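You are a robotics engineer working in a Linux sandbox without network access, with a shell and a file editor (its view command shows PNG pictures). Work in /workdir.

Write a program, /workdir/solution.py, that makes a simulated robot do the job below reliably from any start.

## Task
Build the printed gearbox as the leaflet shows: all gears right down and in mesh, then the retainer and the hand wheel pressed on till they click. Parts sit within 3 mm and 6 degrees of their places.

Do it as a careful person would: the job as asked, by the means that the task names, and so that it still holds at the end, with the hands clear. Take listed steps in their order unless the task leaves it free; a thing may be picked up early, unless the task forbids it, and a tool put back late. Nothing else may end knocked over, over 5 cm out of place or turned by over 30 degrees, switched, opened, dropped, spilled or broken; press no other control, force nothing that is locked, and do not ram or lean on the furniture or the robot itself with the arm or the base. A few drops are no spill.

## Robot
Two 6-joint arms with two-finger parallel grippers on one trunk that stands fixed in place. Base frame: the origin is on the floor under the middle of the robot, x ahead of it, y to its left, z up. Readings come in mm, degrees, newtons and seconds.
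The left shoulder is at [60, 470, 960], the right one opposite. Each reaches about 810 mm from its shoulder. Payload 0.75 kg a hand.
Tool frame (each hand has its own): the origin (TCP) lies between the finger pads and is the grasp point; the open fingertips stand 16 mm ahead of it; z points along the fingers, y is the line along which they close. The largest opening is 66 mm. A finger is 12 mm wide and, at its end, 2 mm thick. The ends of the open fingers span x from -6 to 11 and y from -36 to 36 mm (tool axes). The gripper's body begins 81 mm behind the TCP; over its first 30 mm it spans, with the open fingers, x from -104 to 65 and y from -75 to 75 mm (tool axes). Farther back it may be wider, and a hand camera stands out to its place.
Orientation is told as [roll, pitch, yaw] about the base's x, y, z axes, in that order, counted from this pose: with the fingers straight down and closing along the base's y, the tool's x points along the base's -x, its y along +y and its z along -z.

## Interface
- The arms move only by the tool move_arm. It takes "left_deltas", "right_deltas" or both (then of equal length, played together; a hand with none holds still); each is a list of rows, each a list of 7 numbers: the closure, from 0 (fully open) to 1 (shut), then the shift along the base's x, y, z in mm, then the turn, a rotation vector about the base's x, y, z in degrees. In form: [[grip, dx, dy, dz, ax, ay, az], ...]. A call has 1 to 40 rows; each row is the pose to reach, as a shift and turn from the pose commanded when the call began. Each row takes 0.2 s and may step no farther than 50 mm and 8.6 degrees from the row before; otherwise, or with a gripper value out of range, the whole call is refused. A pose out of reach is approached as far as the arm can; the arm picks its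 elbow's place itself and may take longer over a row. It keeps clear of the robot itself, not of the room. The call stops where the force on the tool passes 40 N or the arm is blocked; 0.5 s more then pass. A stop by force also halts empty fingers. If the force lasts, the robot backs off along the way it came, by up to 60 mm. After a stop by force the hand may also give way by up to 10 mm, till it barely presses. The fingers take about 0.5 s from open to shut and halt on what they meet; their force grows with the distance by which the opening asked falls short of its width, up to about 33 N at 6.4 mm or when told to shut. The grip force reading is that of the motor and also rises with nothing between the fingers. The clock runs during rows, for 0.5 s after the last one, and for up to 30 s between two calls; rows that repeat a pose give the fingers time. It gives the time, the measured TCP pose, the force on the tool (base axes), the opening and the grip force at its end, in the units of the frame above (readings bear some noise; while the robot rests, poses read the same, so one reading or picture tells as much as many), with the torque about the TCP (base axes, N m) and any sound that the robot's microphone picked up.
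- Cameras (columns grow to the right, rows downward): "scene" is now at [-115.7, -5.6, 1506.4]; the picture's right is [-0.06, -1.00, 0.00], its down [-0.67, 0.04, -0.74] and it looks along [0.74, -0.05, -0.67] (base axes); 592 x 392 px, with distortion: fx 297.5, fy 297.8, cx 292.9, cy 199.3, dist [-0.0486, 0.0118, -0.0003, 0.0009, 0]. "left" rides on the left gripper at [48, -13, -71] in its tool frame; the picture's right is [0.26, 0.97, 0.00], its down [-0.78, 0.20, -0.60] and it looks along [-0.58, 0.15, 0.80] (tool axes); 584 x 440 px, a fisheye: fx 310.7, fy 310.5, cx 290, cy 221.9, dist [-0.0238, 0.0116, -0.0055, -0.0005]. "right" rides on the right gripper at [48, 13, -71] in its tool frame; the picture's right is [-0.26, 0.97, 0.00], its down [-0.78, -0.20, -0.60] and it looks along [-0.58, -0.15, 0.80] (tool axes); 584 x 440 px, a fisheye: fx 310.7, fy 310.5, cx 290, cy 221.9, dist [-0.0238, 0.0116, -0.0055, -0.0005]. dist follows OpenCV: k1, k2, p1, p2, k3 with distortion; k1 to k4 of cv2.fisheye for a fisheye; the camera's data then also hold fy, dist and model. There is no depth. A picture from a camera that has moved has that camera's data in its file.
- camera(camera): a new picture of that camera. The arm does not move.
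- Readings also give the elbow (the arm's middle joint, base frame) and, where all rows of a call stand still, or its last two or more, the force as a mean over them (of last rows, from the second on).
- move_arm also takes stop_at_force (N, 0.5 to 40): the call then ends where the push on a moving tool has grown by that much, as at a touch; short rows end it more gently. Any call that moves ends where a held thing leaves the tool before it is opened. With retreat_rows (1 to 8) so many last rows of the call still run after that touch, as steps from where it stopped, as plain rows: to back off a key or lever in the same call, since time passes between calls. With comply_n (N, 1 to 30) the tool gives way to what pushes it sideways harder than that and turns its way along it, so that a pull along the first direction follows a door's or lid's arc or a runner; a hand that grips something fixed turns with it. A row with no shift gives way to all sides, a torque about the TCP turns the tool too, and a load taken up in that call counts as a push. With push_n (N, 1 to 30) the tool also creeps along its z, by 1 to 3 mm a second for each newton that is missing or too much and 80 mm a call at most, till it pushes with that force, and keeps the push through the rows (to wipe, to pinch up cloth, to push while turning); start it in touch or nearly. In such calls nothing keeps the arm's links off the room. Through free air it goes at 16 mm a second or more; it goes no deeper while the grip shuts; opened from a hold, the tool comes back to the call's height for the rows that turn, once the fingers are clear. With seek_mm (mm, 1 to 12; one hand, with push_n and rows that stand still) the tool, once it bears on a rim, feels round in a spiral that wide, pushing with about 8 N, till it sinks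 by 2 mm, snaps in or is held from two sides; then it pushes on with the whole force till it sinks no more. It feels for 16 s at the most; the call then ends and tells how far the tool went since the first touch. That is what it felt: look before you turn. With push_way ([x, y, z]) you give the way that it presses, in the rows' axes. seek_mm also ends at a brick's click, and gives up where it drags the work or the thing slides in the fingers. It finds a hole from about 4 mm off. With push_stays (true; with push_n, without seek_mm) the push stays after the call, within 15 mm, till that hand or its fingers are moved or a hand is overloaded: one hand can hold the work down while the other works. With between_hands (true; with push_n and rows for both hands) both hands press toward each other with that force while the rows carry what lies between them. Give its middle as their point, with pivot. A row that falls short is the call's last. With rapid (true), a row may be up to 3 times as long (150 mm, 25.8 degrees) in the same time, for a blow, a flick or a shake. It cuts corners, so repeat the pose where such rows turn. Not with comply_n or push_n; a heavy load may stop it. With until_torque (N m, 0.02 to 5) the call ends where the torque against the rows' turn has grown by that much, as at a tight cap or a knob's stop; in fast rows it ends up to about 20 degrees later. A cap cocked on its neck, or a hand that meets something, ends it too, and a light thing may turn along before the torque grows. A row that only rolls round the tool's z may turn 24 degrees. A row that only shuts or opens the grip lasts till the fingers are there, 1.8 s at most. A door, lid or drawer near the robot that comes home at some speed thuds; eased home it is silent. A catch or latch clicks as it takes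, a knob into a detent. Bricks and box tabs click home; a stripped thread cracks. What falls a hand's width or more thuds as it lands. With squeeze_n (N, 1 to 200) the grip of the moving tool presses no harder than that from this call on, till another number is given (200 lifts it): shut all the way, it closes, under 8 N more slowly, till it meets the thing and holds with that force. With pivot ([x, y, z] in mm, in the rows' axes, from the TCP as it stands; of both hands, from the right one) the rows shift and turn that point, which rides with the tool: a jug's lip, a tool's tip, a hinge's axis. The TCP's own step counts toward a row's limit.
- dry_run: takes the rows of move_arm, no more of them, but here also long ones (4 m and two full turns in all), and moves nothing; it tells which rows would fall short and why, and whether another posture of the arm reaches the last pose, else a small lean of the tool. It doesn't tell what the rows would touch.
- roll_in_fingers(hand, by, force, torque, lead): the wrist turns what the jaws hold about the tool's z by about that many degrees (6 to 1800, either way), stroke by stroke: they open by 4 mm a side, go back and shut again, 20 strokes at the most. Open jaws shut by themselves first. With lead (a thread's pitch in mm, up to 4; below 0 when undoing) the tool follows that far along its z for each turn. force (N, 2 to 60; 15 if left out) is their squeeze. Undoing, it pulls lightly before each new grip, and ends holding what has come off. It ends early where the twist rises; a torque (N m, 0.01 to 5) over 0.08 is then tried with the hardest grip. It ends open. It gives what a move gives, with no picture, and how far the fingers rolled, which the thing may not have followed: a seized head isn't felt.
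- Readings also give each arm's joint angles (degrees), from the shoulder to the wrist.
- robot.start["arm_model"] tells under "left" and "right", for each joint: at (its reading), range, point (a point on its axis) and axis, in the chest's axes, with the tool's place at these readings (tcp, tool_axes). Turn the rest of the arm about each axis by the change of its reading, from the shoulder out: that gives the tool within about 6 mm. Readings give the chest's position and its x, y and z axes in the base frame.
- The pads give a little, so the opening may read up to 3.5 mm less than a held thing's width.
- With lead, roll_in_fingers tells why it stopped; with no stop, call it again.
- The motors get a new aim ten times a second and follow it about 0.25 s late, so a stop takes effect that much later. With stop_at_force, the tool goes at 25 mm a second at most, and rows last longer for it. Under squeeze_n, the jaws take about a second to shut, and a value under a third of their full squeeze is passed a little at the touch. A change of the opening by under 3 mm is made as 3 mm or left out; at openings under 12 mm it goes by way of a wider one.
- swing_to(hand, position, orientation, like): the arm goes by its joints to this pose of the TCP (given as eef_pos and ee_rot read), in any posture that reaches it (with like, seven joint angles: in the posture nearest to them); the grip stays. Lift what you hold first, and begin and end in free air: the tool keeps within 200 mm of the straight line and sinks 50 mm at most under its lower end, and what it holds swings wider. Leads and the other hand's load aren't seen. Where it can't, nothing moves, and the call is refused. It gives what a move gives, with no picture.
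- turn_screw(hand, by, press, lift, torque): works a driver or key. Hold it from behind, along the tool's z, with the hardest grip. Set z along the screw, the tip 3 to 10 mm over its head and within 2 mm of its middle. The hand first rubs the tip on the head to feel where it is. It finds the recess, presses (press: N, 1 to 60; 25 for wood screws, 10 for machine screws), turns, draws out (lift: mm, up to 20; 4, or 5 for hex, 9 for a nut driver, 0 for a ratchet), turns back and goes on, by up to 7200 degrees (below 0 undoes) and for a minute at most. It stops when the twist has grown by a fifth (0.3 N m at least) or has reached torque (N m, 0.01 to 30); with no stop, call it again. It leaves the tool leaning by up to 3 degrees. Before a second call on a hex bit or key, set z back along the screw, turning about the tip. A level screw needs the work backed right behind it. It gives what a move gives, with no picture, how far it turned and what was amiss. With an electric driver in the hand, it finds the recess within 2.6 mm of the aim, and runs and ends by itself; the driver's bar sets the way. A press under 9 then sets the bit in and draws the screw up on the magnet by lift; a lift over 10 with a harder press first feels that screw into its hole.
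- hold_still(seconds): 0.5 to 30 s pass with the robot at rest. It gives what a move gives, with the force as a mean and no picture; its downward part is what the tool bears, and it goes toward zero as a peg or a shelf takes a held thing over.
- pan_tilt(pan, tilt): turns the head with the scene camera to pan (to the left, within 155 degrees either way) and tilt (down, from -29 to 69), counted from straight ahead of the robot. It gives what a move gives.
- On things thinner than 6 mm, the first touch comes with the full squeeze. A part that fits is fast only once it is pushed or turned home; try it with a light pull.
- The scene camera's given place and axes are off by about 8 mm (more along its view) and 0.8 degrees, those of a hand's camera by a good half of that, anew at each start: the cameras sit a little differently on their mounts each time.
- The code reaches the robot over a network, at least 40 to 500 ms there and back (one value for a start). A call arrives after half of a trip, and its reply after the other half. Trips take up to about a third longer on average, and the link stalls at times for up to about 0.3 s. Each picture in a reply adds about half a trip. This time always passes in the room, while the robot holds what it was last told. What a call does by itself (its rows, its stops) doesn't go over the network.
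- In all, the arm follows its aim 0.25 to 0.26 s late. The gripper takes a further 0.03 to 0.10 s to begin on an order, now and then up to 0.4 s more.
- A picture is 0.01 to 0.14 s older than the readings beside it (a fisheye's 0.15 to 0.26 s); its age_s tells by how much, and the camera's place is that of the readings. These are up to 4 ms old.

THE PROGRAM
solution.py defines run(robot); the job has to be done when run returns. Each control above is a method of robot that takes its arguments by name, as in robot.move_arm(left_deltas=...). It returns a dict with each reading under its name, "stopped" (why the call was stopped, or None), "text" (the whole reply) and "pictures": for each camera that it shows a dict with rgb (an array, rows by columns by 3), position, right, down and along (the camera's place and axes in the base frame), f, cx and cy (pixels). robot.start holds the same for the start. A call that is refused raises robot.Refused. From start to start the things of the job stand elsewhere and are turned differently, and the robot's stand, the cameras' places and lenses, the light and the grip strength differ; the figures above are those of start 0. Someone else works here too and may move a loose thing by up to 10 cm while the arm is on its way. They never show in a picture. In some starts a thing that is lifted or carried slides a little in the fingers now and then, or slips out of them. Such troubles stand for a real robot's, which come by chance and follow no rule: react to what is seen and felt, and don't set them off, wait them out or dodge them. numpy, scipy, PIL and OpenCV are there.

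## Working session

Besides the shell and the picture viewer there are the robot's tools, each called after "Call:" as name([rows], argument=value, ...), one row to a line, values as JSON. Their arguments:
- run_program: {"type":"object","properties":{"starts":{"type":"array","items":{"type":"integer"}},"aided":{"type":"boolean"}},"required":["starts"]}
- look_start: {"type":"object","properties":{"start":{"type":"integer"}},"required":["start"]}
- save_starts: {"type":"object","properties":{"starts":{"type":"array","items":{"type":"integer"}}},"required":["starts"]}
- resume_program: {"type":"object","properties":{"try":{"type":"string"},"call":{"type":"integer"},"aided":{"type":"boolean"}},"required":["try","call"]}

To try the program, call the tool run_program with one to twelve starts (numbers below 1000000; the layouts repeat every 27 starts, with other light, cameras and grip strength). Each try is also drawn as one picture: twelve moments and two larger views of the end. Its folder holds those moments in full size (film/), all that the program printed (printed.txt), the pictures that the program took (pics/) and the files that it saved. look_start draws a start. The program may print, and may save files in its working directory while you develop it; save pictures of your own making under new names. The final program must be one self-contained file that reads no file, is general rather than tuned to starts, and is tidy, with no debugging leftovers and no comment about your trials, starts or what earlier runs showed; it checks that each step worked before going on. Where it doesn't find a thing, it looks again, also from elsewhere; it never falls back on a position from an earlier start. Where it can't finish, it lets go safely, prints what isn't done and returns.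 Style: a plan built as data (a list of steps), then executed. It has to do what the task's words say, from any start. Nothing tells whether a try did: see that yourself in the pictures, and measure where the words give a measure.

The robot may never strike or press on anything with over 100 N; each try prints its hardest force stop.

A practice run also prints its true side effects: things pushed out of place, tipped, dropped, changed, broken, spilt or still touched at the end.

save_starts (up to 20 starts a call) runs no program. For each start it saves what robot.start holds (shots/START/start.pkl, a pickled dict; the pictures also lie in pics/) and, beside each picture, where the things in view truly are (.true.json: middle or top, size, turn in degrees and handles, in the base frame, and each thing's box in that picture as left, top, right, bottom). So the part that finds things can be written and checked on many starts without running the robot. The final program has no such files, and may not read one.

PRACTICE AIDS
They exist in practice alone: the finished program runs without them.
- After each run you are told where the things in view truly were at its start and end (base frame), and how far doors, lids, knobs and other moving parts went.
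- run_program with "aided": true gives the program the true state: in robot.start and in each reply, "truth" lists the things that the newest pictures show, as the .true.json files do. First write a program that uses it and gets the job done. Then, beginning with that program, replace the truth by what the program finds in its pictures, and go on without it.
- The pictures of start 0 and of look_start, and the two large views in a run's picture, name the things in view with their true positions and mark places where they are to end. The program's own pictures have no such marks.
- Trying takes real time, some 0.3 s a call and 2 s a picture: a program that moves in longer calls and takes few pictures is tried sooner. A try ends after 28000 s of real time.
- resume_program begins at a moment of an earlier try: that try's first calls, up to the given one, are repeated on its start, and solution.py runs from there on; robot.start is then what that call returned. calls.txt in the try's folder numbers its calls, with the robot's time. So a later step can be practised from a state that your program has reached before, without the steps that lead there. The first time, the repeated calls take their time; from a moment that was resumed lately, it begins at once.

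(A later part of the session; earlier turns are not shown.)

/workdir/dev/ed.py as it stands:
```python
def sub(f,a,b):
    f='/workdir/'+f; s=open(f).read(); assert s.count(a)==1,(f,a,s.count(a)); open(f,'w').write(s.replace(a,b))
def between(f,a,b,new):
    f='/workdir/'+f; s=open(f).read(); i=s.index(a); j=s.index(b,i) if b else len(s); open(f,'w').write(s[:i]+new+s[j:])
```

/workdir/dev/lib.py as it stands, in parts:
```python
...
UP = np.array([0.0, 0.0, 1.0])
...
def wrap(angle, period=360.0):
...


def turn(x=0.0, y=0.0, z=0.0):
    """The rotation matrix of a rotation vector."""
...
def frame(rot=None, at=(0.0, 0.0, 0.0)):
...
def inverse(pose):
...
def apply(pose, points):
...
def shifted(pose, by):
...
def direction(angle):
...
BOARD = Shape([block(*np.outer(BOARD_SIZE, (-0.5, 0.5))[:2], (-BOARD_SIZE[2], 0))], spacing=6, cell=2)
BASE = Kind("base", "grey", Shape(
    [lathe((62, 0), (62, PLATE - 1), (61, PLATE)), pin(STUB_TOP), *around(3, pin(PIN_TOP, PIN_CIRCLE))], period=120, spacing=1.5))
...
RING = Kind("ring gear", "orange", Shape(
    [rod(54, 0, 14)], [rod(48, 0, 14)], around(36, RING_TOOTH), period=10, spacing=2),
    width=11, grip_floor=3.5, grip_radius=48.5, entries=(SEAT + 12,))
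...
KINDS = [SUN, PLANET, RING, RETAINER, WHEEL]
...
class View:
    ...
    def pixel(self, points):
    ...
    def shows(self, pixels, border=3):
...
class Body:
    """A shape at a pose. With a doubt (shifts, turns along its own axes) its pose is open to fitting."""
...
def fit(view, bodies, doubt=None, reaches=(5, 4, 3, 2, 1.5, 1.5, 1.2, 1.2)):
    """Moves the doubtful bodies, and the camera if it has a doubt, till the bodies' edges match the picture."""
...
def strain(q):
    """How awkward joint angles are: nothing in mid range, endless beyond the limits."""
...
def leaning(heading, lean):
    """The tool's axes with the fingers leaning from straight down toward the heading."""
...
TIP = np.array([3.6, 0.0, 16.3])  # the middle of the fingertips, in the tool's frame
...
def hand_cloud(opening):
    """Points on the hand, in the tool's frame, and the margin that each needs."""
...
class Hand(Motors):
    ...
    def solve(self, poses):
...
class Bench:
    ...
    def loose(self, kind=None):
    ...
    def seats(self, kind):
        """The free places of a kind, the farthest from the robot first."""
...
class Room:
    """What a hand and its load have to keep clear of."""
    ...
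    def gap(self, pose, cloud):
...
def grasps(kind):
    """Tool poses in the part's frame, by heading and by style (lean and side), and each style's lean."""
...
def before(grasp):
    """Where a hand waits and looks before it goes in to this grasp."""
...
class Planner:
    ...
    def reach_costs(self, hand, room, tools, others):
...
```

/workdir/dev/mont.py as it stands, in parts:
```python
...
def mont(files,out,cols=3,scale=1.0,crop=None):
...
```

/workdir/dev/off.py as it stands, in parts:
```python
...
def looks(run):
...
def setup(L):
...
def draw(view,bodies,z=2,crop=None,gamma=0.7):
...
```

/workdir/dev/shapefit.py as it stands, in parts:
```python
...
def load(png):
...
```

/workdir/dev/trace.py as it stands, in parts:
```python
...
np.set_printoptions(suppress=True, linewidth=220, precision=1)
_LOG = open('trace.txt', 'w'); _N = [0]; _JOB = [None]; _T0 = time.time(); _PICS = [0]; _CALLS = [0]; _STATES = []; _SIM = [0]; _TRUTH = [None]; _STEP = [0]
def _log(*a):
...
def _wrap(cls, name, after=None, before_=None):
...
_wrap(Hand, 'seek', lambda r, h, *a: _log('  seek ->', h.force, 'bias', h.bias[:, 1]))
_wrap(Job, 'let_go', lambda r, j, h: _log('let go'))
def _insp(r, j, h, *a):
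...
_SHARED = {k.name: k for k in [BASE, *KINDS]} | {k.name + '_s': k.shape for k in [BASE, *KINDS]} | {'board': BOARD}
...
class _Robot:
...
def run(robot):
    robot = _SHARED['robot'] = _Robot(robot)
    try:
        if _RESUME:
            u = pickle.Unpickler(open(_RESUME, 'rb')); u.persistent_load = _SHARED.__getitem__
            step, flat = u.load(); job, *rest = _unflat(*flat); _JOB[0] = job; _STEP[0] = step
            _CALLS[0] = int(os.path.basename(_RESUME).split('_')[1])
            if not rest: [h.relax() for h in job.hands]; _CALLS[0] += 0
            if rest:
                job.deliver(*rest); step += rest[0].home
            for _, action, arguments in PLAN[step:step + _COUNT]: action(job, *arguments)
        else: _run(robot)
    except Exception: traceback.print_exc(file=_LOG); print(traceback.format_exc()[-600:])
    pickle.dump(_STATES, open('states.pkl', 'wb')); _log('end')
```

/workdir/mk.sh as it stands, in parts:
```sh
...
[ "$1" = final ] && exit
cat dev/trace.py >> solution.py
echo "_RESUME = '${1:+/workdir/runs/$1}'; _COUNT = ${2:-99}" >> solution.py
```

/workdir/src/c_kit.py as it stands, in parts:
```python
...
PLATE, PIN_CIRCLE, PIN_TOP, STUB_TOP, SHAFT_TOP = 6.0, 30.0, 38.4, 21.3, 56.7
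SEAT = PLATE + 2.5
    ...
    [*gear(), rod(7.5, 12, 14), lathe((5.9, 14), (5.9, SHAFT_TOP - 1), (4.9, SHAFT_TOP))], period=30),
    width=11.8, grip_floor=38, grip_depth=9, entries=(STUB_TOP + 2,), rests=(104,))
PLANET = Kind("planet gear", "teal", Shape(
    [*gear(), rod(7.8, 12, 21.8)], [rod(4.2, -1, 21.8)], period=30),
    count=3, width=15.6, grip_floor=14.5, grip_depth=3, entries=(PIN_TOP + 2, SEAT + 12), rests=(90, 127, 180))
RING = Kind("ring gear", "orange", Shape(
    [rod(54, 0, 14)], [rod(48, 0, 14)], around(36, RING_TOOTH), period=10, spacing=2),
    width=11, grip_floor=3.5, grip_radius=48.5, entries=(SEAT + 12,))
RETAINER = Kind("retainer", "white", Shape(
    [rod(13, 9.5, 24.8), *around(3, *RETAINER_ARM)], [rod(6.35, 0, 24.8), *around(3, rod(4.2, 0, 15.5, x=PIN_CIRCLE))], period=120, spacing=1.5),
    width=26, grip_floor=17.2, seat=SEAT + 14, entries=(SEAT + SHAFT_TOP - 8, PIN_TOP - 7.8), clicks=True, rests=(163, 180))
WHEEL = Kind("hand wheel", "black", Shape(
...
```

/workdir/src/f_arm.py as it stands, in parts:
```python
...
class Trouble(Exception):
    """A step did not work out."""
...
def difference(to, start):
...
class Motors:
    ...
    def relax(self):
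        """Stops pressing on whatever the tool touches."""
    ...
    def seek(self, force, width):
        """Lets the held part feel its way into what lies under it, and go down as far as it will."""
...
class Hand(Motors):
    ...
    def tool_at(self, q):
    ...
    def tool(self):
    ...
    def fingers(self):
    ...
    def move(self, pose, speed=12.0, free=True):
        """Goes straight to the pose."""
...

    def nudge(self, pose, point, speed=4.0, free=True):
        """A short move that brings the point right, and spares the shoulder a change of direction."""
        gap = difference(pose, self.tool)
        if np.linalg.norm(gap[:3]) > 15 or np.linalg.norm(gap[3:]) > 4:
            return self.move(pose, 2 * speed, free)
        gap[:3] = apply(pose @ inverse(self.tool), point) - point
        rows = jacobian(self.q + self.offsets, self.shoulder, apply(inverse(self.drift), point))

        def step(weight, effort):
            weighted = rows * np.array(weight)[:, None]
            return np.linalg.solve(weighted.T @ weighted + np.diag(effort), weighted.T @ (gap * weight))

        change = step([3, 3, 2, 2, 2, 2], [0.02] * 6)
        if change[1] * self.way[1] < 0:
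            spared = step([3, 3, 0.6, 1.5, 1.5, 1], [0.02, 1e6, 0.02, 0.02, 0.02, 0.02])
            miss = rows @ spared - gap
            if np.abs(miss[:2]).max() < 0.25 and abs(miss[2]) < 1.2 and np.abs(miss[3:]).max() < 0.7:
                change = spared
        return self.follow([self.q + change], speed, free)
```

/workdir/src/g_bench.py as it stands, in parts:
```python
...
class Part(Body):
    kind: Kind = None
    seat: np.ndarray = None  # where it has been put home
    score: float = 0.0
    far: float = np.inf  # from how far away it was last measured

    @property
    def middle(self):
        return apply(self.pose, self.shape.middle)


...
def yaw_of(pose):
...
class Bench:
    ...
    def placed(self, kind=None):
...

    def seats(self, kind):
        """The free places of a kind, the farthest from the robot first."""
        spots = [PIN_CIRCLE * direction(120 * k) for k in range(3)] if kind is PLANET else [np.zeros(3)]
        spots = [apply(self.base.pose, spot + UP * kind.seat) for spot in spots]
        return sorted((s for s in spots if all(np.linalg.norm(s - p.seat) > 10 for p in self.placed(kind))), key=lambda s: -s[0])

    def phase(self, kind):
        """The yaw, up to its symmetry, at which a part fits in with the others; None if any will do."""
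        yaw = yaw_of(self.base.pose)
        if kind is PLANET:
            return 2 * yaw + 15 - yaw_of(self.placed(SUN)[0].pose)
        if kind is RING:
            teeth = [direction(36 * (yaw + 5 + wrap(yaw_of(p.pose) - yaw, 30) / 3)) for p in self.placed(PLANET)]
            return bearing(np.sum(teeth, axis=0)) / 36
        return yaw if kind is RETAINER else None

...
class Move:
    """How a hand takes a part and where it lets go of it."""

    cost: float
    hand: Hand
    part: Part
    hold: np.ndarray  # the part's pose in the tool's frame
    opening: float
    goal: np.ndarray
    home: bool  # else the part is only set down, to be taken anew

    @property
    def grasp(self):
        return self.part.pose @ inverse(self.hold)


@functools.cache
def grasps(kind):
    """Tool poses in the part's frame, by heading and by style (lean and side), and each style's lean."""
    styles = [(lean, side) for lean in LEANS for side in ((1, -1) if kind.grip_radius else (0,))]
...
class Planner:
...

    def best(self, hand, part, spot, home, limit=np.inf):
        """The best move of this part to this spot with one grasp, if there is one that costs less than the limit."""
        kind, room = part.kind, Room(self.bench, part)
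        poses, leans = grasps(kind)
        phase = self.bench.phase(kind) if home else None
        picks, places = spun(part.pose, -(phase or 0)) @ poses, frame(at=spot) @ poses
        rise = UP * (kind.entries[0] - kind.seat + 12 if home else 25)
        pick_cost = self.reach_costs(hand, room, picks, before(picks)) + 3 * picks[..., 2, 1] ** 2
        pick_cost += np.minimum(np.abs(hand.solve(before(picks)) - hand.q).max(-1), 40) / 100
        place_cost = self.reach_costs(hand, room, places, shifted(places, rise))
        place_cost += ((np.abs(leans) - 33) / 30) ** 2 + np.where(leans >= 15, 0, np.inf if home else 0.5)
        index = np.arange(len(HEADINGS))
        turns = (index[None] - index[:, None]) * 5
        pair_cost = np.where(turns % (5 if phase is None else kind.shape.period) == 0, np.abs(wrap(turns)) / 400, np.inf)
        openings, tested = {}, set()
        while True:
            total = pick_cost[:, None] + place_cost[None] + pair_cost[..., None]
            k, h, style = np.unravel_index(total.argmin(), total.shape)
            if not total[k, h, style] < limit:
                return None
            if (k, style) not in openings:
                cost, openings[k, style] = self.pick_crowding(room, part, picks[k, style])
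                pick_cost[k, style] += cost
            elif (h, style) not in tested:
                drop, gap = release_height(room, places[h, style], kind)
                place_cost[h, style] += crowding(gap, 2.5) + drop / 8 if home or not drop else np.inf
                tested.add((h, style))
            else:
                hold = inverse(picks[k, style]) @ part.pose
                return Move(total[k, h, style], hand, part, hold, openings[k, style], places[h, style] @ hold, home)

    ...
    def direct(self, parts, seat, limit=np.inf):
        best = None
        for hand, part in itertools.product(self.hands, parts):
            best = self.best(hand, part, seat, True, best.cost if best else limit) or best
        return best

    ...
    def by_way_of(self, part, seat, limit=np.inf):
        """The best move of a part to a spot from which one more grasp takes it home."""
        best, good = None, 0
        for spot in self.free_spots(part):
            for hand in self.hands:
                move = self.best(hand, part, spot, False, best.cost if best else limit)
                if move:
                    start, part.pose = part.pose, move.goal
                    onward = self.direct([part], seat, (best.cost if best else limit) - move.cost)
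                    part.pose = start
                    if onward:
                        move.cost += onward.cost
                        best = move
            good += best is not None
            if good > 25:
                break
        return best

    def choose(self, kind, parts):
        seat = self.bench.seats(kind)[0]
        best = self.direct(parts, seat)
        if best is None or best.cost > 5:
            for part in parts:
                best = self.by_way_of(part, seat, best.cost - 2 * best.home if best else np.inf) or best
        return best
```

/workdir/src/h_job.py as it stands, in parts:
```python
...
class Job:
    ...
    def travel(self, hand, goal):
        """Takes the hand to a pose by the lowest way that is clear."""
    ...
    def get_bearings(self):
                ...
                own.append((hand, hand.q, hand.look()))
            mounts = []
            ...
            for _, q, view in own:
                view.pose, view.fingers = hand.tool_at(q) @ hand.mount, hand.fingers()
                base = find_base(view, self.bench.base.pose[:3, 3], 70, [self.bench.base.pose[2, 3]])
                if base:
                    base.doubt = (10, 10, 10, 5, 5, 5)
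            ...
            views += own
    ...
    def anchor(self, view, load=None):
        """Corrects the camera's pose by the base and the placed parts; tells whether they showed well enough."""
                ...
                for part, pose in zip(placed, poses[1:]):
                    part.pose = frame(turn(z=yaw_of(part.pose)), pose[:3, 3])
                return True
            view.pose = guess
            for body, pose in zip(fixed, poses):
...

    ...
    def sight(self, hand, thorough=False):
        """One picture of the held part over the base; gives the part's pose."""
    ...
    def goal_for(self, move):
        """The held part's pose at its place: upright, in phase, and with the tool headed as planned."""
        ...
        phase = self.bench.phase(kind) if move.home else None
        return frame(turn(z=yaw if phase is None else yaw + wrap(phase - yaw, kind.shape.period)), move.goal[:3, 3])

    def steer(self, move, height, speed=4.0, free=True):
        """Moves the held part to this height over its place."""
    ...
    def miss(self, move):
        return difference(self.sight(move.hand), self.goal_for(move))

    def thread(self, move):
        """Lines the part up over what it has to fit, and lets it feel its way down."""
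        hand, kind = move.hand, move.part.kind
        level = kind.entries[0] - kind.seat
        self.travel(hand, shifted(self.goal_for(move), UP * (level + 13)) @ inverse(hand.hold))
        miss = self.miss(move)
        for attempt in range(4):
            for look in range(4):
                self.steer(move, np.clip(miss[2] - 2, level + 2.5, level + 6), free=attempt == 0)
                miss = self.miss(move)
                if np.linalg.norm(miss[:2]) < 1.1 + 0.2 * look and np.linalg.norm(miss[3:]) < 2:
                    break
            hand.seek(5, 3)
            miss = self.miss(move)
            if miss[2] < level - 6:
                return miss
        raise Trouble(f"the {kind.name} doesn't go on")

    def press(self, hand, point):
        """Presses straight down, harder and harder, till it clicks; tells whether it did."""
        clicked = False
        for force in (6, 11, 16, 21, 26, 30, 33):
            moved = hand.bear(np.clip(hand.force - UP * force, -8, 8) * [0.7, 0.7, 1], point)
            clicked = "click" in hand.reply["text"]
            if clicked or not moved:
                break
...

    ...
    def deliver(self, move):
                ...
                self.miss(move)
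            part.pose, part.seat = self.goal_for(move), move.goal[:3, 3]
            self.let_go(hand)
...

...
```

Call:
resume_program(try="019_start3", call=99, aided=true)

```text
start 3: the program ran to its end; ended at 303 s after 34 calls; force stops 0; side effects: none; picture: runs/020_start3/film.png
truly, at the start (base frame, mm): sun gear middle [437.0, 183.0, 779.0], turned 179.0 degrees; planet gear middle [405.0, -97.0, 752.0], turned 91.0 degrees; planet gear middle [472.0, -205.0, 762.0], turned -73.0 degrees; planet gear middle [628.0, -115.0, 762.0], turned -56.0 degrees; ring gear middle [606.0, 140.0, 757.0], turned -78.0 degrees; three-armed retainer middle [600.0, -206.0, 763.0], turned -70.0 degrees; hand wheel middle [503.0, 115.0, 759.0], turned 8.0 degrees; gearbox base middle [555.0, -10.0, 771.0], turned -90.0 degrees; gearbox kit board middle [550.0, -10.0, 745.0], turned -90.0 degrees; folded teal t-shirt middle [522.0, -450.0, 792.0], turned -90.0 degrees; teal t-shirt middle [565.0, 474.0, 779.0], its own corners (two of the hem, then the upper outer ends) [[560.0, 393.0, 746.0], [542.0, 469.0, 745.0], [663.0, 490.0, 745.0], [492.0, 413.0, 747.0]], the middle of its top edge [618.0, 564.0, 745.0], 17% lying open; folded teal t-shirt middle [533.0, -451.0, 771.0], turned -89.0 degrees; washing tub middle [575.0, 465.0, 770.0], turned 0.0 degrees; folded teal t-shirt middle [525.0, -447.0, 750.0], turned -91.0 degrees
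truly, at the end (base frame, mm): sun gear middle [549.0, -16.0, 789.0], turned 154.0 degrees; planet gear middle [579.0, -14.0, 772.0], turned 169.0 degrees; planet gear middle [532.0, 9.0, 772.0], turned -41.0 degrees; planet gear middle [536.0, -42.0, 772.0], turned -40.0 degrees; ring gear middle [606.0, 140.0, 757.0], turned -78.0 degrees; three-armed retainer middle [600.0, -206.0, 763.0], turned -70.0 degrees; hand wheel middle [503.0, 115.0, 759.0], turned 8.0 degrees; gearbox base middle [549.0, -16.0, 771.0], turned -86.0 degrees; gearbox kit board middle [550.0, -10.0, 745.0], turned -90.0 degrees; gearbox leaflet middle [814.0, -5.0, 873.0], turned -92.0 degrees; teal t-shirt middle [565.0, 474.0, 779.0], its own corners (two of the hem, then the upper outer ends) [[560.0, 393.0, 746.0], [542.0, 469.0, 745.0], [663.0, 490.0, 745.0], [492.0, 413.0, 747.0]], the middle of its top edge [618.0, 564.0, 745.0], 17% lying open; washing tub middle [575.0, 465.0, 770.0], turned 0.0 degrees; folded teal t-shirt middle [522.0, -450.0, 792.0], turned -90.0 degrees; folded teal t-shirt middle [525.0, -447.0, 750.0], turned -91.0 degrees; folded teal t-shirt middle [533.0, -451.0, 771.0], turned -89.0 degrees
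y", line 1590, in run
    for _, action, arguments in PLAN[step:step + _COUNT]: action(job, *arguments)
                                                          ~~~~~~^^^^^^^^^^^^^^^^^
  File "solution.py", line 1564, in f
    return getattr(job, name)(*a)
           ~~~~~~~~~~~~~~~~~~^^^^
  File "solution.py", line 1439, in install
    move = self.approach(kind)
  File "solution.py", line 1490, in g
    try: r = f(*a, **k)
             ~^^^^^^^^^
  File "solution.py", line 1325, in approach
    raise Trouble(f"no way to take the {kind.name}")
<run_path>.Trouble: no way to take the ring gear
```

```bash
cd /workdir; cut -c1-235 $(ls -d runs/*/ | tail -1)trace.txt
```

```text
[101 256+1s] == third planet gear onto a tall pin
[101 259+1s] plan right planet [ 473.1 -199.9  751. ] tilt 1 yaw 16 s0.75 d202 cost 1.5 pick hd 0 ln 46 open 38 -> home [540.9  19.9 761.2] hd 30 ln 45 q [ 50.  56.  63. -40.  24.  54.]
[104 262+8s] plan right planet [ 474.1 -201.   751.4] tilt 0 yaw 17 s0.86 d136 cost 1.1 pick hd 2 ln 45 open 38 -> home [540.9  19.9 761.2] hd 30 ln 45 q [ 50.  56.  63. -40.  24.  54.]
[118 263+32s] held planet gear m0.54 open 14.5 change [ 0.5  0.2  0.5  0.1 -0.1 -1.9] tip in part [ 1.  -0.5 15.9]
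[120 263+40s]   miss [-1.9 -1.1 39.5 -0.6  1.3 -1.9] m0.54 b0.64/500 0.52 0.64 0.57 F [-1.4 -1.7  2.4] slip [ 0.3 -0.1  0.1  0.4  0.8 -0.1] TRUE [-17.  26.  62.] tilt 1 yaw -45.0 base [555.0, -11.0] -90.0
[120 263+40s]  steer 37.5
[122 263+42s]   miss [-2.  -0.1 35.1 -0.6  0.5 -0.4] m0.55 b0.63/452 0.53 0.68 0.57 F [0.1 1.5 1.9] slip [-0.   0.  -0.1  0.1  0.4  0. ] TRUE [-18.  27.  57.] tilt 1 yaw -43.0 base [555.0, -11.0] -90.0
[122 263+42s]  steer 34.4
[124 263+45s]   miss [-2.6  0.3 32.6 -0.3  0.7  0. ] m0.55 b0.63/443 0.53 0.68 0.56 F [-0.1  1.1  1. ] slip [-0.   0.  -0.1  0.1  0.2  0.1] TRUE [-18.  27.  55.] tilt 1 yaw -43.0 base [555.0, -11.0] -90.0
[124 263+45s]  steer 34.4
[126 263+47s]   miss [-0.8  0.1 32.3  0.   0.4  0.2] m0.54 b0.66/440 0.51 0.65 0.57 F [0.6 1.8 0.9] slip [-0.   0.  -0.   0.2  0.1 -0.1] TRUE [-17.  27.  54.] tilt 1 yaw -43.0 base [555.0, -11.0] -90.0
[127 263+103s] SAID ['the right tool went since the first touch: [-6.4, -6.0, -0.3]']
[128 263+107s]   seek -> [ 2.1  1.7 -1. ] bias [0.  0.1]
[129 263+107s]   miss [-7.3 -7.1  0.6  0.5  0.3  1.3] m0.46 b0.32/497 0.26 0.36 0.22 F [ 2.1  1.7 -1. ] slip [-0.8  0.2  0.5 -0.1  0.7  0.2] TRUE [-17.  25.  22.] tilt 0 yaw -42.0 base [549.0, -16.0] -86.0
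[131 263+112s] let go
[133 264+115s] inspect b0.66 pla y45.5 m0.54 TRUE [-17.  25.  22.] tilt 0 yaw -41.0 base [549.0, -16.0] -86.0;
[133 264+115s] == ring gear round the planets
[133 268+115s] plan None
[133 268+115s] TROUBLE in approach no way to take the ring gear
Traceback (most recent call last):
  File "solution.py", line 1590, in run
    for _, action, arguments in PLAN[step:step + _COUNT]: action(job, *arguments)
                                                          ~~~~~~^^^^^^^^^^^^^^^^^
  File "solution.py", line 1564, in f
    return getattr(job, name)(*a)
           ~~~~~~~~~~~~~~~~~~^^^^
  File "solution.py", line 1439, in install
    move = self.approach(kind)
  File "solution.py", line 1490, in g
    try: r = f(*a, **k)
             ~^^^^^^^^^
  File "solution.py", line 1325, in approach
    raise Trouble(f"no way to take the {kind.name}")
<run_path>.Trouble: no way to take the ring gear
[133 268+115s] end
```

```bash
cd /workdir; cat >> dev/off.py <<'E'
class _Fake:
    Refused=RuntimeError
def snap(path):
    """job (and rest) of a snapshot"""
    shared={k.name:k for k in [BASE,*KINDS]}|{k.name+'_s':k.shape for k in [BASE,*KINDS]}|{'board':BOARD,'robot':_Fake()}
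    u=pickle.Unpickler(open('/workdir/runs/'+path,'rb')); u.persistent_load=shared.__getitem__
    step,(top,objs)=u.load()
    made=[object.__new__(getattr(lib,n)) for n,_ in objs]
    def dec(o):
        if isinstance(o,tuple) and len(o)==2 and isinstance(o[0],str) and o[0]=='@': return made[o[1]]
        return [dec(v) for v in o] if isinstance(o,list) else o
    for m,(_,d) in zip(made,objs): m.__dict__.update({k:dec(v) for k,v in d.items()})
    return dec(top)
E
cat > dev/t46.py <<'E'
from off import *
job,=snap('020_start3/snap_133_step.pkl'); b=job.bench
for p in b.parts: print(p.kind.name,p.pose[:3,3],p.seat)
ring=b.loose(RING)[0]; room=Room(b,ring); h=job.hands[0]
for side in (1,-1):
  print('side',side)
  for lean in (20,25,30,35,40,45,50,55):
    row=[]
    for hd in range(-100,10,5):
        s=np.sin(np.radians(lean)); tip=np.array([0,side*48.5,5+5*s])
        g=frame(at=b.seats(RING)[0])@frame(turn(z=hd))@frame(leaning(0,lean),tip-leaning(0,lean)@TIP)
        q=h.solve(g)
        row.append(f'{room.gap(g,hand_cloud(11)):4.1f}' if np.isfinite(strain(q)) else '  . ')
    print(lean,' '.join(row))
E
cd dev; python3 t46.py
```

```text
ring gear [606.17 144.39 763.42] None
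retainer [ 592.39 -205.64  748.85] None
hand wheel [501.51 118.05 753.87] None
sun gear [556.    -5.98 761.18] [556.    -5.98 761.18]
planet gear [586.    -5.81 761.18] [586.    -5.81 761.18]
planet gear [541.15 -32.05 761.18] [541.15 -32.05 761.18]
planet gear [540.85  19.91 761.18] [540.85  19.91 761.18]
side 1
20   .    .    .    .    .    .    .    .    .    .    .    .    .    .    .    .    .    .    .    .    .    . 
25   .    .    .    .    .    .    .    .    .    .    .    .    .   7.9  8.0  8.0  6.3  4.4  1.9  1.6  0.6  0.4
30   .    .    .    .    .    .    .    .    .    .   7.4  8.0  8.0  8.0  8.0  7.5  5.8  3.7  1.5  1.2  0.7  0.4
35   .    .    .    .    .    .    .    .   3.1  4.9  7.6  8.0  8.0  8.0  8.0  6.7  5.2  3.1  1.4  0.8  0.2  0.3
40   .    .    .    .    .    .    .   2.1  3.2  5.1  7.8  8.0  8.0  8.0  7.6  6.0  4.5  2.6  1.4  0.6  0.2  0.2
45   .    .    .    .    .    .   1.3  2.3  3.5  5.4  8.1  8.0  8.1  8.0  6.4  4.7  3.7  1.9  1.5  0.8  0.3  0.4
50   .    .    .    .    .    .   1.4  2.5  3.8  5.7  8.1   .    .    .    .   3.3  2.8  1.2  1.1  0.9  0.4  0.3
55   .    .    .    .    .    .   1.5  2.7  0.7  0.5   .    .    .    .    .  -2.3  0.6  0.9  0.7  0.3  0.1  0.2
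side -1
20   .    .    .    .    .    .    .    .    .    .    .    .    .    .    .    .    .    .    .    .    .    . 
25   .   8.0  7.9  8.0  8.0  8.0  7.6  4.7  3.0  2.1  0.3   .    .    .    .    .    .    .    .    .    .    . 
30  5.6  7.2  8.0  8.0  8.0  8.0  8.0  5.1  3.4  2.3  0.7  0.6  0.3  0.4   .    .    .    .    .    .    .    . 
35  4.7  6.3  8.0  8.0  8.0  8.0  8.0  5.7  3.6  2.5  0.6  0.7  0.4  0.3  0.4   .    .    .    .    .    .    . 
40  3.8  5.3  7.0  8.1  8.0  8.0  8.0  6.2  3.9  2.6  0.4  0.6  0.4  0.2  0.4  0.2   .    .    .    .    .    . 
45  3.7  5.0  6.4  8.1  8.0  8.0  8.0  6.8  4.2  2.8  0.9  0.7  0.4  0.4  0.2  0.3  0.4   .    .    .    .    . 
50  2.8  3.8  4.9  6.9  8.1  8.1  8.1  7.1  4.6   .    .    .    .   0.4  0.5  0.3  0.1  0.2   .    .    .    . 
55 -2.6 -2.6 -2.4 -1.5  0.5  0.5  2.9  7.5  5.0   .    .    .    .   0.4  0.4  0.2  0.2  0.2   .    .    .    . 
```

```bash
cd /workdir; cat > dev/e1.py <<'E'
from ed import *
f='src/c_kit.py'
sub(f,"grip_radius=48.5, entries=(SEAT + 12,))","grip_radius=48.5, entries=(SEAT + 12,), rests=())")
f='src/g_bench.py'
sub(f,"    seat: np.ndarray = None  # where it has been put home","    seat: np.ndarray = None  # where on the base it has been put")
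between(f,"    def seats(self","    def phase(",'''    def seats(self, kind):
        """The free places of a kind in the base's frame, the farthest from the robot first."""
        spots = [PIN_CIRCLE * direction(120 * k) for k in range(3)] if kind is PLANET else [np.zeros(3)]
        spots = [spot + UP * kind.seat for spot in spots]
        return sorted((s for s in spots if all(np.linalg.norm(s - p.seat) > 10 for p in self.placed(kind))), key=lambda s: -apply(self.base.pose, s)[0])

    def slide_base(self, pose):
        """Notes that the base, with all that is on it, stands under this pose; gives the change."""
        change = frame(turn(z=yaw_of(pose)), [*pose[:2, 3], self.base.pose[2, 3]]) @ inverse(self.base.pose)
        for body in [self.base, *self.placed()]:
            body.pose = change @ body.pose
        return change

''')
sub(f,"    home: bool  # else the part is only set down, to be taken anew\n","    seat: np.ndarray  # the goal's place on the base; None if the part is only set down, to be taken anew\n    drop: float  # how far short of its goal it has to be let go\n")
sub(f,'''    def best(self, hand, part, spot, home, limit=np.inf):
        """The best move of this part to this spot with one grasp, if there is one that costs less than the limit."""
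        kind, room = part.kind, Room(self.bench, part)
''','''    def best(self, hand, part, spot, seat, limit=np.inf):
        """The best move of this part to this spot with one grasp, if there is one that costs less than the limit."""
        kind, room, home = part.kind, Room(self.bench, part), seat is not None
''')
sub(f,"openings, tested = {}, set()","openings, drops = {}, {}")
sub(f,"elif (h, style) not in tested:","elif (h, style) not in drops:")
sub(f,"tested.add((h, style))","drops[h, style] = drop")
sub(f,"places[h, style] @ hold, home)","places[h, style] @ hold, seat, drops[h, style])")
sub(f,"self.best(hand, part, seat, True, best","self.best(hand, part, apply(self.bench.base.pose, seat), seat, best")
sub(f,"self.best(hand, part, spot, False, best","self.best(hand, part, spot, None, best")
sub(f,"best.cost - 2 * best.home if best","best.cost - 2 * best.home if best")
sub(f,'''        return self.part.pose @ inverse(self.hold)
''','''        return self.part.pose @ inverse(self.hold)

    @property
    def home(self):
        return self.seat is not None
''')
f='src/h_job.py'
sub(f,'''            view.pose, view.fingers = hand.tool_at(q) @ hand.mount, hand.fingers()
            self.anchor(view)
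''','''            view.pose, view.fingers = hand.tool_at(q) @ hand.mount, hand.fingers()
''')
sub(f,'''                    part.pose = frame(turn(z=yaw_of(part.pose)), pose[:3, 3])
''','''                    part.pose = frame(turn(z=yaw_of(part.pose)), pose[:3, 3])
                view.pose = self.bench.slide_base(guess @ inverse(view.pose) @ self.bench.base.pose) @ view.pose
''')
sub(f,"        return frame(turn(z=yaw if phase is None else yaw + wrap(phase - yaw, kind.shape.period)), move.goal[:3, 3])",
"""        spot = apply(self.bench.base.pose, move.seat) if move.home else move.goal[:3, 3]
        return frame(turn(z=yaw if phase is None else yaw + wrap(phase - yaw, kind.shape.period)), spot)""")
sub(f,"        return difference(self.sight(move.hand), self.goal_for(move))","        pose = self.sight(move.hand)\n        return difference(pose, self.goal_for(move))")
between(f,"    def thread(self","    def press(",'''    def thread(self, move):
        """Lowers the part to its place, lining it up before each thing that it has to fit; gives what is left to go."""
        hand, kind = move.hand, move.part.kind
        levels = [entry - kind.seat for entry in kind.entries]
        self.travel(hand, shifted(self.goal_for(move), UP * (levels[0] + 13)) @ inverse(hand.hold))
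        miss = self.miss(move)
        for level, floor in zip(levels, [*np.add(levels[1:], 4), move.drop]):
            for attempt in range(4):
                if miss[2] < level - 2.5:
                    break
                for look in range(4):
                    if np.linalg.norm(miss[:2]) < 0.8 + 0.3 * look and np.linalg.norm(miss[3:]) < 2 and level < miss[2] < level + 8:
                        break
                    self.steer(move, np.clip(miss[2] - 2, level + 2.5, level + 6), free=attempt == 0 and level == levels[0])
                    miss = self.miss(move)
                hand.lower(miss[2] - floor)
                miss = self.miss(move)
                if miss[2] > level - 2.5:
                    hand.seek(5, 3)
                    miss = self.miss(move)
            if miss[2] > level - 2.5:
                raise Trouble(f"the {kind.name} doesn't go on")
        return miss

''')
sub(f,"part.pose, part.seat = self.goal_for(move), move.goal[:3, 3]","part.pose, part.seat = self.goal_for(move), move.seat")
f='src/f_arm.py'
sub(f,'''    def nudge(self''','''    def lower(self, depth):
        """Goes straight down, a little at a time; stops pressing and tells False where something holds the tool up."""
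        start = self.tool
        for down in np.linspace(0, depth, int(depth / 4.5) + 2)[1:]:
            self.move(shifted(start, -UP * down), 3, False)
            if self.tool[2, 3] - start[2, 3] + down > 3.5:
                self.relax()
                return False
        return True

    def nudge(self''')
f='src/c_kit.py'
sub(f,"entries=(PIN_TOP + 2, SEAT + 12)","entries=(PIN_TOP + 2,)")
sub(f,"entries=(STUB_TOP + 2,)","entries=(STUB_TOP + 1,)")
sub(f,"entries=(SEAT + SHAFT_TOP - 8, PIN_TOP - 7.8)","entries=(SEAT + SHAFT_TOP - 8,)")
sub('dev/trace.py',"_wrap(Job, 'let_go'","_wrap(Hand, 'lower', lambda r, h, d: _log(f'  lower {d:.1f}', r, 'F', h.force))\n_wrap(Job, 'let_go'")
sub('dev/trace.py',"            if not rest: [h.relax() for h in job.hands]; _CALLS[0] += 0\n","")
sub('dev/trace.py',"print(traceback.format_exc()[-600:])","print(traceback.format_exc()[-150:])")
sub('dev/trace.py',"    except Exception: traceback","    except Trouble as e: print('TROUBLE', e)\n    except Exception: traceback")
sub('dev/trace.py',"_T0 = time.time();","_T0 = time.time();")
sub('dev/trace.py',"    robot = _SHARED['robot'] = _Robot(robot)\n","    global _T0; _T0 = time.time()\n    robot = _SHARED['robot'] = _Robot(robot)\n")
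E
cd dev; python3 e1.py; cd ..; cat > tr.sh <<'E'
#!/bin/sh
# ./tr.sh [run] [from-pattern]
r=${1:-$(ls runs | tail -1)}; sed -n "/${2:-.}/,\$p" runs/$r/trace.txt | sed 's/ \+/ /g; s/\[ /[/g; s/ \]/]/g; s/\. / /g; s/\.\]/]/g; s/\.0\([], ]\)/\1/g' | cut -c1-${W:-215}
E
chmod +x tr.sh; ./mk.sh
```

```text
(no output)
```

Call:
run_program(starts=[3], aided=true)

```text
start 3: the program ran to its end; ended at 277 s after 128 calls; force stops 0; side effects: none; picture: runs/021_start3/film.png
truly, at the start (base frame, mm): sun gear middle [437.0, 183.0, 779.0], turned 179.0 degrees; planet gear middle [405.0, -97.0, 752.0], turned 91.0 degrees; planet gear middle [472.0, -205.0, 762.0], turned -73.0 degrees; planet gear middle [628.0, -115.0, 762.0], turned -56.0 degrees; ring gear middle [606.0, 140.0, 757.0], turned -78.0 degrees; three-armed retainer middle [600.0, -206.0, 763.0], turned -70.0 degrees; hand wheel middle [503.0, 115.0, 759.0], turned 8.0 degrees; gearbox base middle [555.0, -10.0, 771.0], turned -90.0 degrees; gearbox kit board middle [550.0, -10.0, 745.0], turned -90.0 degrees; folded teal t-shirt middle [522.0, -450.0, 792.0], turned -90.0 degrees; teal t-shirt middle [565.0, 474.0, 779.0], its own corners (two of the hem, then the upper outer ends) [[560.0, 393.0, 746.0], [542.0, 469.0, 745.0], [663.0, 490.0, 745.0], [492.0, 413.0, 747.0]], the middle of its top edge [618.0, 564.0, 745.0], 17% lying open; folded teal t-shirt middle [533.0, -451.0, 771.0], turned -89.0 degrees; washing tub middle [575.0, 465.0, 770.0], turned 0.0 degrees; folded teal t-shirt middle [525.0, -447.0, 750.0], turned -91.0 degrees
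truly, at the end (base frame, mm): sun gear middle [554.0, -10.0, 789.0], turned 148.0 degrees; planet gear middle [584.0, -11.0, 772.0], turned 166.0 degrees; planet gear middle [540.0, 16.0, 772.0], turned -47.0 degrees; planet gear middle [539.0, -36.0, 772.0], turned -16.0 degrees; ring gear middle [606.0, 140.0, 757.0], turned -78.0 degrees; three-armed retainer middle [600.0, -206.0, 763.0], turned -70.0 degrees; hand wheel middle [503.0, 115.0, 759.0], turned 8.0 degrees; gearbox base middle [554.0, -10.0, 771.0], turned -91.0 degrees; gearbox kit board middle [550.0, -10.0, 745.0], turned -90.0 degrees; gearbox leaflet middle [814.0, -5.0, 873.0], turned -92.0 degrees; teal t-shirt middle [565.0, 474.0, 779.0], its own corners (two of the hem, then the upper outer ends) [[560.0, 393.0, 746.0], [542.0, 469.0, 745.0], [663.0, 490.0, 745.0], [492.0, 413.0, 747.0]], the middle of its top edge [618.0, 564.0, 745.0], 17% lying open; washing tub middle [575.0, 465.0, 770.0], turned 0.0 degrees; folded teal t-shirt middle [522.0, -450.0, 792.0], turned -90.0 degrees; folded teal t-shirt middle [525.0, -447.0, 750.0], turned -91.0 degrees; folded teal t-shirt middle [533.0, -451.0, 771.0], turned -89.0 degrees
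Stopped: no way to take the ring gear. Not done: ring gear round the planets; retainer pressed on till it clicks; hand wheel pressed on till it clicks; hands clear.
```

```bash
cd /workdir; ./tr.sh "" "== sun"
```

```text
[22 19+32s] == sun gear onto the centre pin
[22 19+32s] plan left sun ge [435.6 182.9 750.7] tilt 0 yaw -0 s1.00 d257 cost 0.5 pick hd -5 ln 40 open 34 -> home [556 -5.9 760.2] hd -35 ln 40 q [-46 55 56 14 29 -21]
[25 19+46s] plan left sun ge [436.4 185.5 750.6] tilt 1 yaw -1 s0.86 d136 cost 0.2 pick hd -6 ln 41 open 34 -> home [556 -5.9 760.2] hd -35 ln 40 q [-46 55 56 14 29 -21]
[32 20+56s] held sun gear m0.56 open 10.4 change [0.1 0.2 0.7 0.6 0.2 -0.1] tip in part [6.4 -0.3 39.7]
[34 20+63s] miss [0.3 -0 27.6 0.1 0.6 -0] m0.57 b0.67/618 F [0.8 0.1 0.4] slip [-0.1 -0.1 -0.2 -0.1 0.6 0.1] TRUE [1 0 66] tilt 0 yaw 150 base [555, -10] -90.0
[34 20+63s] steer 19.8
[36 20+66s] miss [-0.2 0.8 17.3 0.3 0.8 -0.1] m0.58 b0.69/652 F [-1.7 2 1.3] slip [-0 -0.1 -0.2 -0.2 0.4 0.1] TRUE [1 0 56] tilt 0 yaw 150 base [555, -10] -90.0
[40 20+79s] lower 17.3 True F [-0.6 0 2.9]
[41 20+80s] miss [-1 0.6 1 0.8 1.4 -0.3] m0.54 b0.69/675 F [-0.6 0 2.9] slip [-1.3 0.2 0.4 0.2 0.8 0.7] TRUE [1 0 39] tilt 2 yaw 150 base [555, -10] -90.0
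[43 20+84s] let go
[45 20+86s] inspect b0.68 sun y-29.5 m0.66 TRUE [0 0 39] tilt 0 yaw 150 base [555, -10] -90.0;
[45 20+86s] == first planet gear onto a tall pin
[45 38+86s] plan right planet [407.2 -93.2 740.1] tilt 0 yaw 1 s0.96 d234 cost 3.1 pick hd 1 ln 60 open 38 -> home [585.9 -5.7 760.2] hd 75 ln 60 q [31 64 55 76 40 -97]
[48 47+101s] plan right planet [405.6 -93.5 740.5] tilt 1 yaw 1 s0.90 d101 cost 2.8 pick hd 1 ln 56 open 38 -> home [585.9 -5.7 760.2] hd 75 ln 55 q [32 64 52 64 40 -85]
[62 47+121s] held planet gear m0.63 open 14.8 change [-1.3 0.3 -0.4 0.4 -0 -0.4] tip in part [2.9 -0.2 18]
[65 48+131s] miss [-0.7 -2 41.2 -1 0.1 -0.6] m0.52 b0.74/477 0.62 F [-2.9 -1.2 0.5] slip [-0 -0 -0.1 -0 0.2 0] TRUE [29 -1 63] tilt 1 yaw 166 base [555, -10] -90.0
[65 48+131s] steer 37.9
[67 48+134s] miss [-0.1 0.1 37 0 -0.1 1] m0.54 b0.69/496 0.56 F [-6.1 -3 1.5] slip [-0.1 -0 -0 0.1 0.2 -0.1] TRUE [30 1 59] tilt 0 yaw 167 base [555, -10] -90.0
[71 48+148s] lower 37 False F [1.8 0.7 -0.2]
[72 48+149s] miss [0.8 0.1 30.8 0.6 -1.7 0.6] m0.55 b0.68/486 0.62 F [1.8 0.7 -0.2] slip [-0.3 -0 -0 -0.1 0.1 -0.2] TRUE [31 1 53] tilt 1 yaw 166 base [556, -10] -90.0
[73 48+174s] SAID ['the right tool went since the first touch: [-5.5, -6, -32.2]', 'stopped in row 5 (right hand): it sank and bears again, or is held from two sides; CM']
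[74 48+177s] seek -> [1.1 0.3 -0.3] bias [0.1 -0]
[75 48+178s] miss [-1 -2.8 0.4 1.5 -1.7 1.3] m0.45 b0.61/338 0.29 F [1.1 0.3 -0.3] slip [-0.6 0.2 0.1 0 0.5 -0.2] TRUE [30 -1 22] tilt 0 yaw 166 base [553, -12] -91.0
[77 49+183s] let go
[79 49+187s] inspect b0.66 pla y75 m0.54 TRUE [30 -1 22] tilt 0 yaw 166 base [553, -12] -91.0;
[79 49+187s] == second planet gear onto a tall pin
[79 57+187s] plan right planet [472.4 -199.6 750.2] tilt 1 yaw 17 s0.77 d199 cost 1.4 pick hd 2 ln 45 open 38 -> home [539.5 18.3 760.2] hd 30 ln 45 q [50 56 63 -40 24 54]
[82 61+196s] plan right planet [473.7 -200.4 750.8] tilt 0 yaw 17 s0.84 d136 cost 1 pick hd 2 ln 45 open 38 -> home [539.5 18.3 760.2] hd 30 ln 45 q [50 56 63 -40 24 54]
[89 61+208s] held planet gear m0.56 open 14.5 change [-0.5 0.3 0.8 -0.4 -0.1 -0.1] tip in part [2.6 -1 17.6]
[91 62+215s] miss [-0.7 1.8 46.3 -0 0.6 0.3] m0.54 b0.67/585 0.51 0.62 F [0.8 0.9 1.7] slip [0.1 -0.1 0.1 0.3 0.6 -0.1] TRUE [-15 28 68] tilt 1 yaw -45 base [553, -12] -91.0
[91 62+215s] steer 37.9
[93 62+217s] miss [-0.2 -0.1 37.8 0.1 0.7 0.2] m0.55 b0.67/514 0.51 0.65 F [1.3 0.3 0.9] slip [-0.1 0.1 0 0.3 0.3 0.1] TRUE [-14 26 60] tilt 0 yaw -45 base [553, -12] -91.0
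[97 62+227s] lower 37.8 False F [0.5 1 -0.5]
[98 62+228s] miss [-0 -0.4 28.8 -0.1 0.6 0.4] m0.53 b0.65/452 0.53 0.63 F [0.5 1 -0.5] slip [-0.7 0.1 0.5 -0 0.3 -0.1] TRUE [-14 27 51] tilt 2 yaw -45 base [553, -12] -91.0
[100 62+232s] let go
[102 62+235s] inspect b0.65 pla y43.7 m0.61 TRUE [-14 26 22] tilt 0 yaw -47 base [553, -12] -91.0;
[102 62+235s] == third planet gear onto a tall pin
[102 64+235s] plan right planet [631.9 -110.1 748.3] tilt 0 yaw 11 s0.71 d302 cost 1 pick hd 32 ln 35 open 38 -> home [538.4 -33.1 760.2] hd 65 ln 35 q [37 52 65 27 36 -44]
[105 67+239s] plan right planet [629.2 -109.7 750.2] tilt 1 yaw 4 s0.92 d136 cost 0.9 pick hd 29 ln 36 open 38 -> home [538.4 -33.1 760.2] hd 70 ln 35 q [36 53 63 30 39 -51]
[112 67+250s] held planet gear m0.56 open 14.5 change [-0.6 -0.4 -0.2 -0.2 -0.2 -0.3] tip in part [1.9 0.9 17.8]
[114 67+257s] miss [-2.8 -0.3 42.8 -0.8 0.1 -0.3] m0.51 b0.63/607 0.63 0.55 0.59 F [-1 -0.9 0.7] slip [-0.6 -0.4 0.3 -0.4 0.2 -0.4] TRUE [-18 -25 64] tilt 1 yaw -15 base [553, -12] -91.0
[114 67+257s] steer 37.9
[116 68+259s] miss [-0.1 -0 38.6 -0.6 0.1 0.2] m0.50 b0.60/567 0.64 0.59 0.61 F [-5 -2 0.9] slip [-0.3 -0.2 0.2 -0.3 0 -0.1] TRUE [-16 -25 60] tilt 1 yaw -15 base [553, -12] -91.0
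[123 68+289s] lower 38.6 False F [1.6 0.9 -0.6]
[124 68+290s] miss [0.5 -0 17.2 -0.8 0.5 0.6] m0.50 b0.45/274 0.78 0.53 0.48 F [1.6 0.9 -0.6] slip [0.5 0.3 -0.3 0.1 0.3 0.6] TRUE [-15 -26 38] tilt 1 yaw -15 base [554, -10] -91.0
[126 68+295s] let go
[128 68+298s] inspect b0.66 pla y44.4 m0.57 TRUE [-15 -26 22] tilt 0 yaw -16 base [554, -10] -91.0;
[128 68+298s] == ring gear round the planets
[128 73+298s] plan None
[128 73+298s] TROUBLE in approach no way to take the ring gear
[128 73+298s] end
```

```bash
cd /workdir; ./tr.sh 021_start3 | head -10; cat > dev/t46.py <<'E'
from off import *
job,=snap('021_start3/snap_128_step.pkl'); b=job.bench
ring=b.loose(RING)[0]; room=Room(b,ring); h=job.hands[0]
print(ring.pose)
poses,leans=grasps(RING)
picks=ring.pose@poses
c=job.planner.reach_costs(h,room,picks,before(picks)); print(np.isfinite(c).sum())
for k,s in np.argwhere(np.isfinite(c))[::25]:
    out=[]
    for spare in (22,14,8):
        cloud=hand_cloud(11+spare); t=picks[k,s]
        own=(ring.shape.tree.query(apply(inverse(ring.pose)@t,cloud[0]),distance_upper_bound=8)[0]-cloud[1]).min()
        out+=[own,room.gap(t,cloud),room.gap(before(t),cloud)]
    print(k*5,leans[s],s%2,np.round(out,1))
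E
cd dev; python3 t46.py
```

```text
[0 0+0s] == find the base and the parts
[5 1+5s] spot [555.5 -19.4 745.2]
[22 19+32s] base [556 -5.9 751.7] 0.41 board [549.1 -3.1 751.7] ('left', array([0.3, 0.1, 0.3, 0.3, -0 , 0.4]), array([47.2, -10.9, -69.6])) ('right', array([0.2, 0.1, 0 , 1.1, -1.7, -3.1]), array([46.1, 14.2, -73.5
[22 19+32s] sun ge [435.6 182.9 750.7] tilt 0 yaw -0 s1.00 d257
[22 19+32s] planet [407.2 -93.2 740.1] tilt 0 yaw 1 s0.96 d234
[22 19+32s] planet [474 -199.7 751] tilt 0 yaw 16 s0.93 d269
[22 19+32s] planet [629 -110.5 750.3] tilt 0 yaw 5 s0.92 d218
[22 19+32s] ring g [606.1 144.6 747.5] tilt 0 yaw 3 s0.63 d193
[22 19+32s] retain [592.3 -205.6 747.7] tilt 0 yaw 20 s0.91 d258
[22 19+32s] hand w [502 118.1 751.6] tilt 0 yaw 11 s0.77 d177
[[  1.    -0.05   0.   606.1 ]
 [  0.05   1.    -0.   144.56]
 [ -0.     0.     1.   747.47]
 [  0.     0.     0.     1.  ]]
0
```

```bash
cd /workdir; cat dev/shapefit.py | head -50; cat > dev/t47.py <<'E'
from off import *
L=looks('021_start3'); job,=snap('021_start3/snap_022_step.pkl'); ring=job.bench.loose(RING)[0]
ims=[]
for c in sorted(L):
    v,b,held=setup(L[c]); px=v.pixel(ring.pose[:3,3]); d=np.linalg.norm(v.pose[:3,3]-ring.pose[:3,3])
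    if not v.shows(px,60) or d>260: continue
    if c<22: h=job.hands[L[c]['side']=='right']; v.pose=v.pose@inverse(L[c]['mount'])@h.mount
    r=Body(RING.shape,ring.pose.copy(),(6,6,6,1,1,5)); fit(v,[r]); print(c,L[c]['side'],px,d,r.match,r.seen,r.pose[:3,3])
    x,y=px.astype(int); 
    if r.seen>300: ims.append(draw(v,[r],4,(max(x-110,0),max(y-70,0),x+110,y+70)))
mont(ims[:4],'../v/m.png',2)
E
cd dev; python3 t47.py
```

```text
import sys,pickle,time,json; sys.path.insert(0,'/workdir/dev')
from shapes import *; from mont import mont
import shapes
np.set_printoptions(suppress=True,linewidth=200,precision=2)
def load(png):
    d=json.load(open(png[:-4]+'.json')); d['rgb']=cv2.imread(png)[...,::-1]; return View(d)
def tune(name,items,keys,sweeps=2,step=0.6,start={},doubt=(3,3,3,3,3,3)):
    """items: (view, pose, occluders)"""
    P=dict(start)
    def score(P,keep=False):
        s=mk(name,**P); tot=0
        for it in items:
            b=Body(s,it[1],doubt); fit(it[0],[b]+it[2],None,(2,1.5,1.2,1.2)); tot+=b.match
            if keep: it[1]=b.pose
        return tot/len(items)
    for sw in range(sweeps):
        for k in keys:
            v=P.get(k,P0[k]); xs=v+step*np.array([-2,-1,0,1,2.]); ys=[]
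            for x in xs:
                try: ys.append(score({**P,k:x}))
                except Exception as e: ys.append(0)
            ys=np.array(ys); i=ys.argmax(); x=xs[i]
            if 0<i<4: x+=step*0.5*(ys[i-1]-ys[i+1])/min(ys[i-1]-2*ys[i]+ys[i+1],-1e-9)
            P[k]=round(float(x),2); s=score(P,True)
        print(name,P,round(s,3),flush=True); step*=0.6
    return P
def coarse(v,shape,pose,yaws,occ=[],doubt=(10,10,10,3,3,10)):
    best=None
    for y in yaws:
        b=Body(shape,spun(pose,y),doubt); fit(v,[b]+occ,None,(12,10,8,6,4,3,2,1.5,1.2))
        if best is None or b.match>best.match: best=b
    return best
13 left [509.27 113.46] 254.41350771696892 0.42197536945392217 508 [612.46 146.48 741.47]
67 right [316.1  106.35] 258.6495208499415 0.24250130594810645 855 [606.42 144.36 747.2 ]
72 right [320.27 109.53] 255.9843136830898 0.24730052956780896 835 [607.37 151.03 744.49]
75 right [325.84 141.5 ] 253.41291970672404 0.25322930600568744 442 [607.2  137.89 750.72]
91 right [388.93 100.03] 246.26737772782525 0.6391427293368778 481 [606.34 145.41 747.18]
93 right [394.92 108.04] 243.39822487007615 0.6347677307617589 473 [606.48 146.09 746.86]
98 right [398.72 118.3 ] 238.41559576016522 0.6447753705712943 770 [607.07 146.02 746.65]
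```

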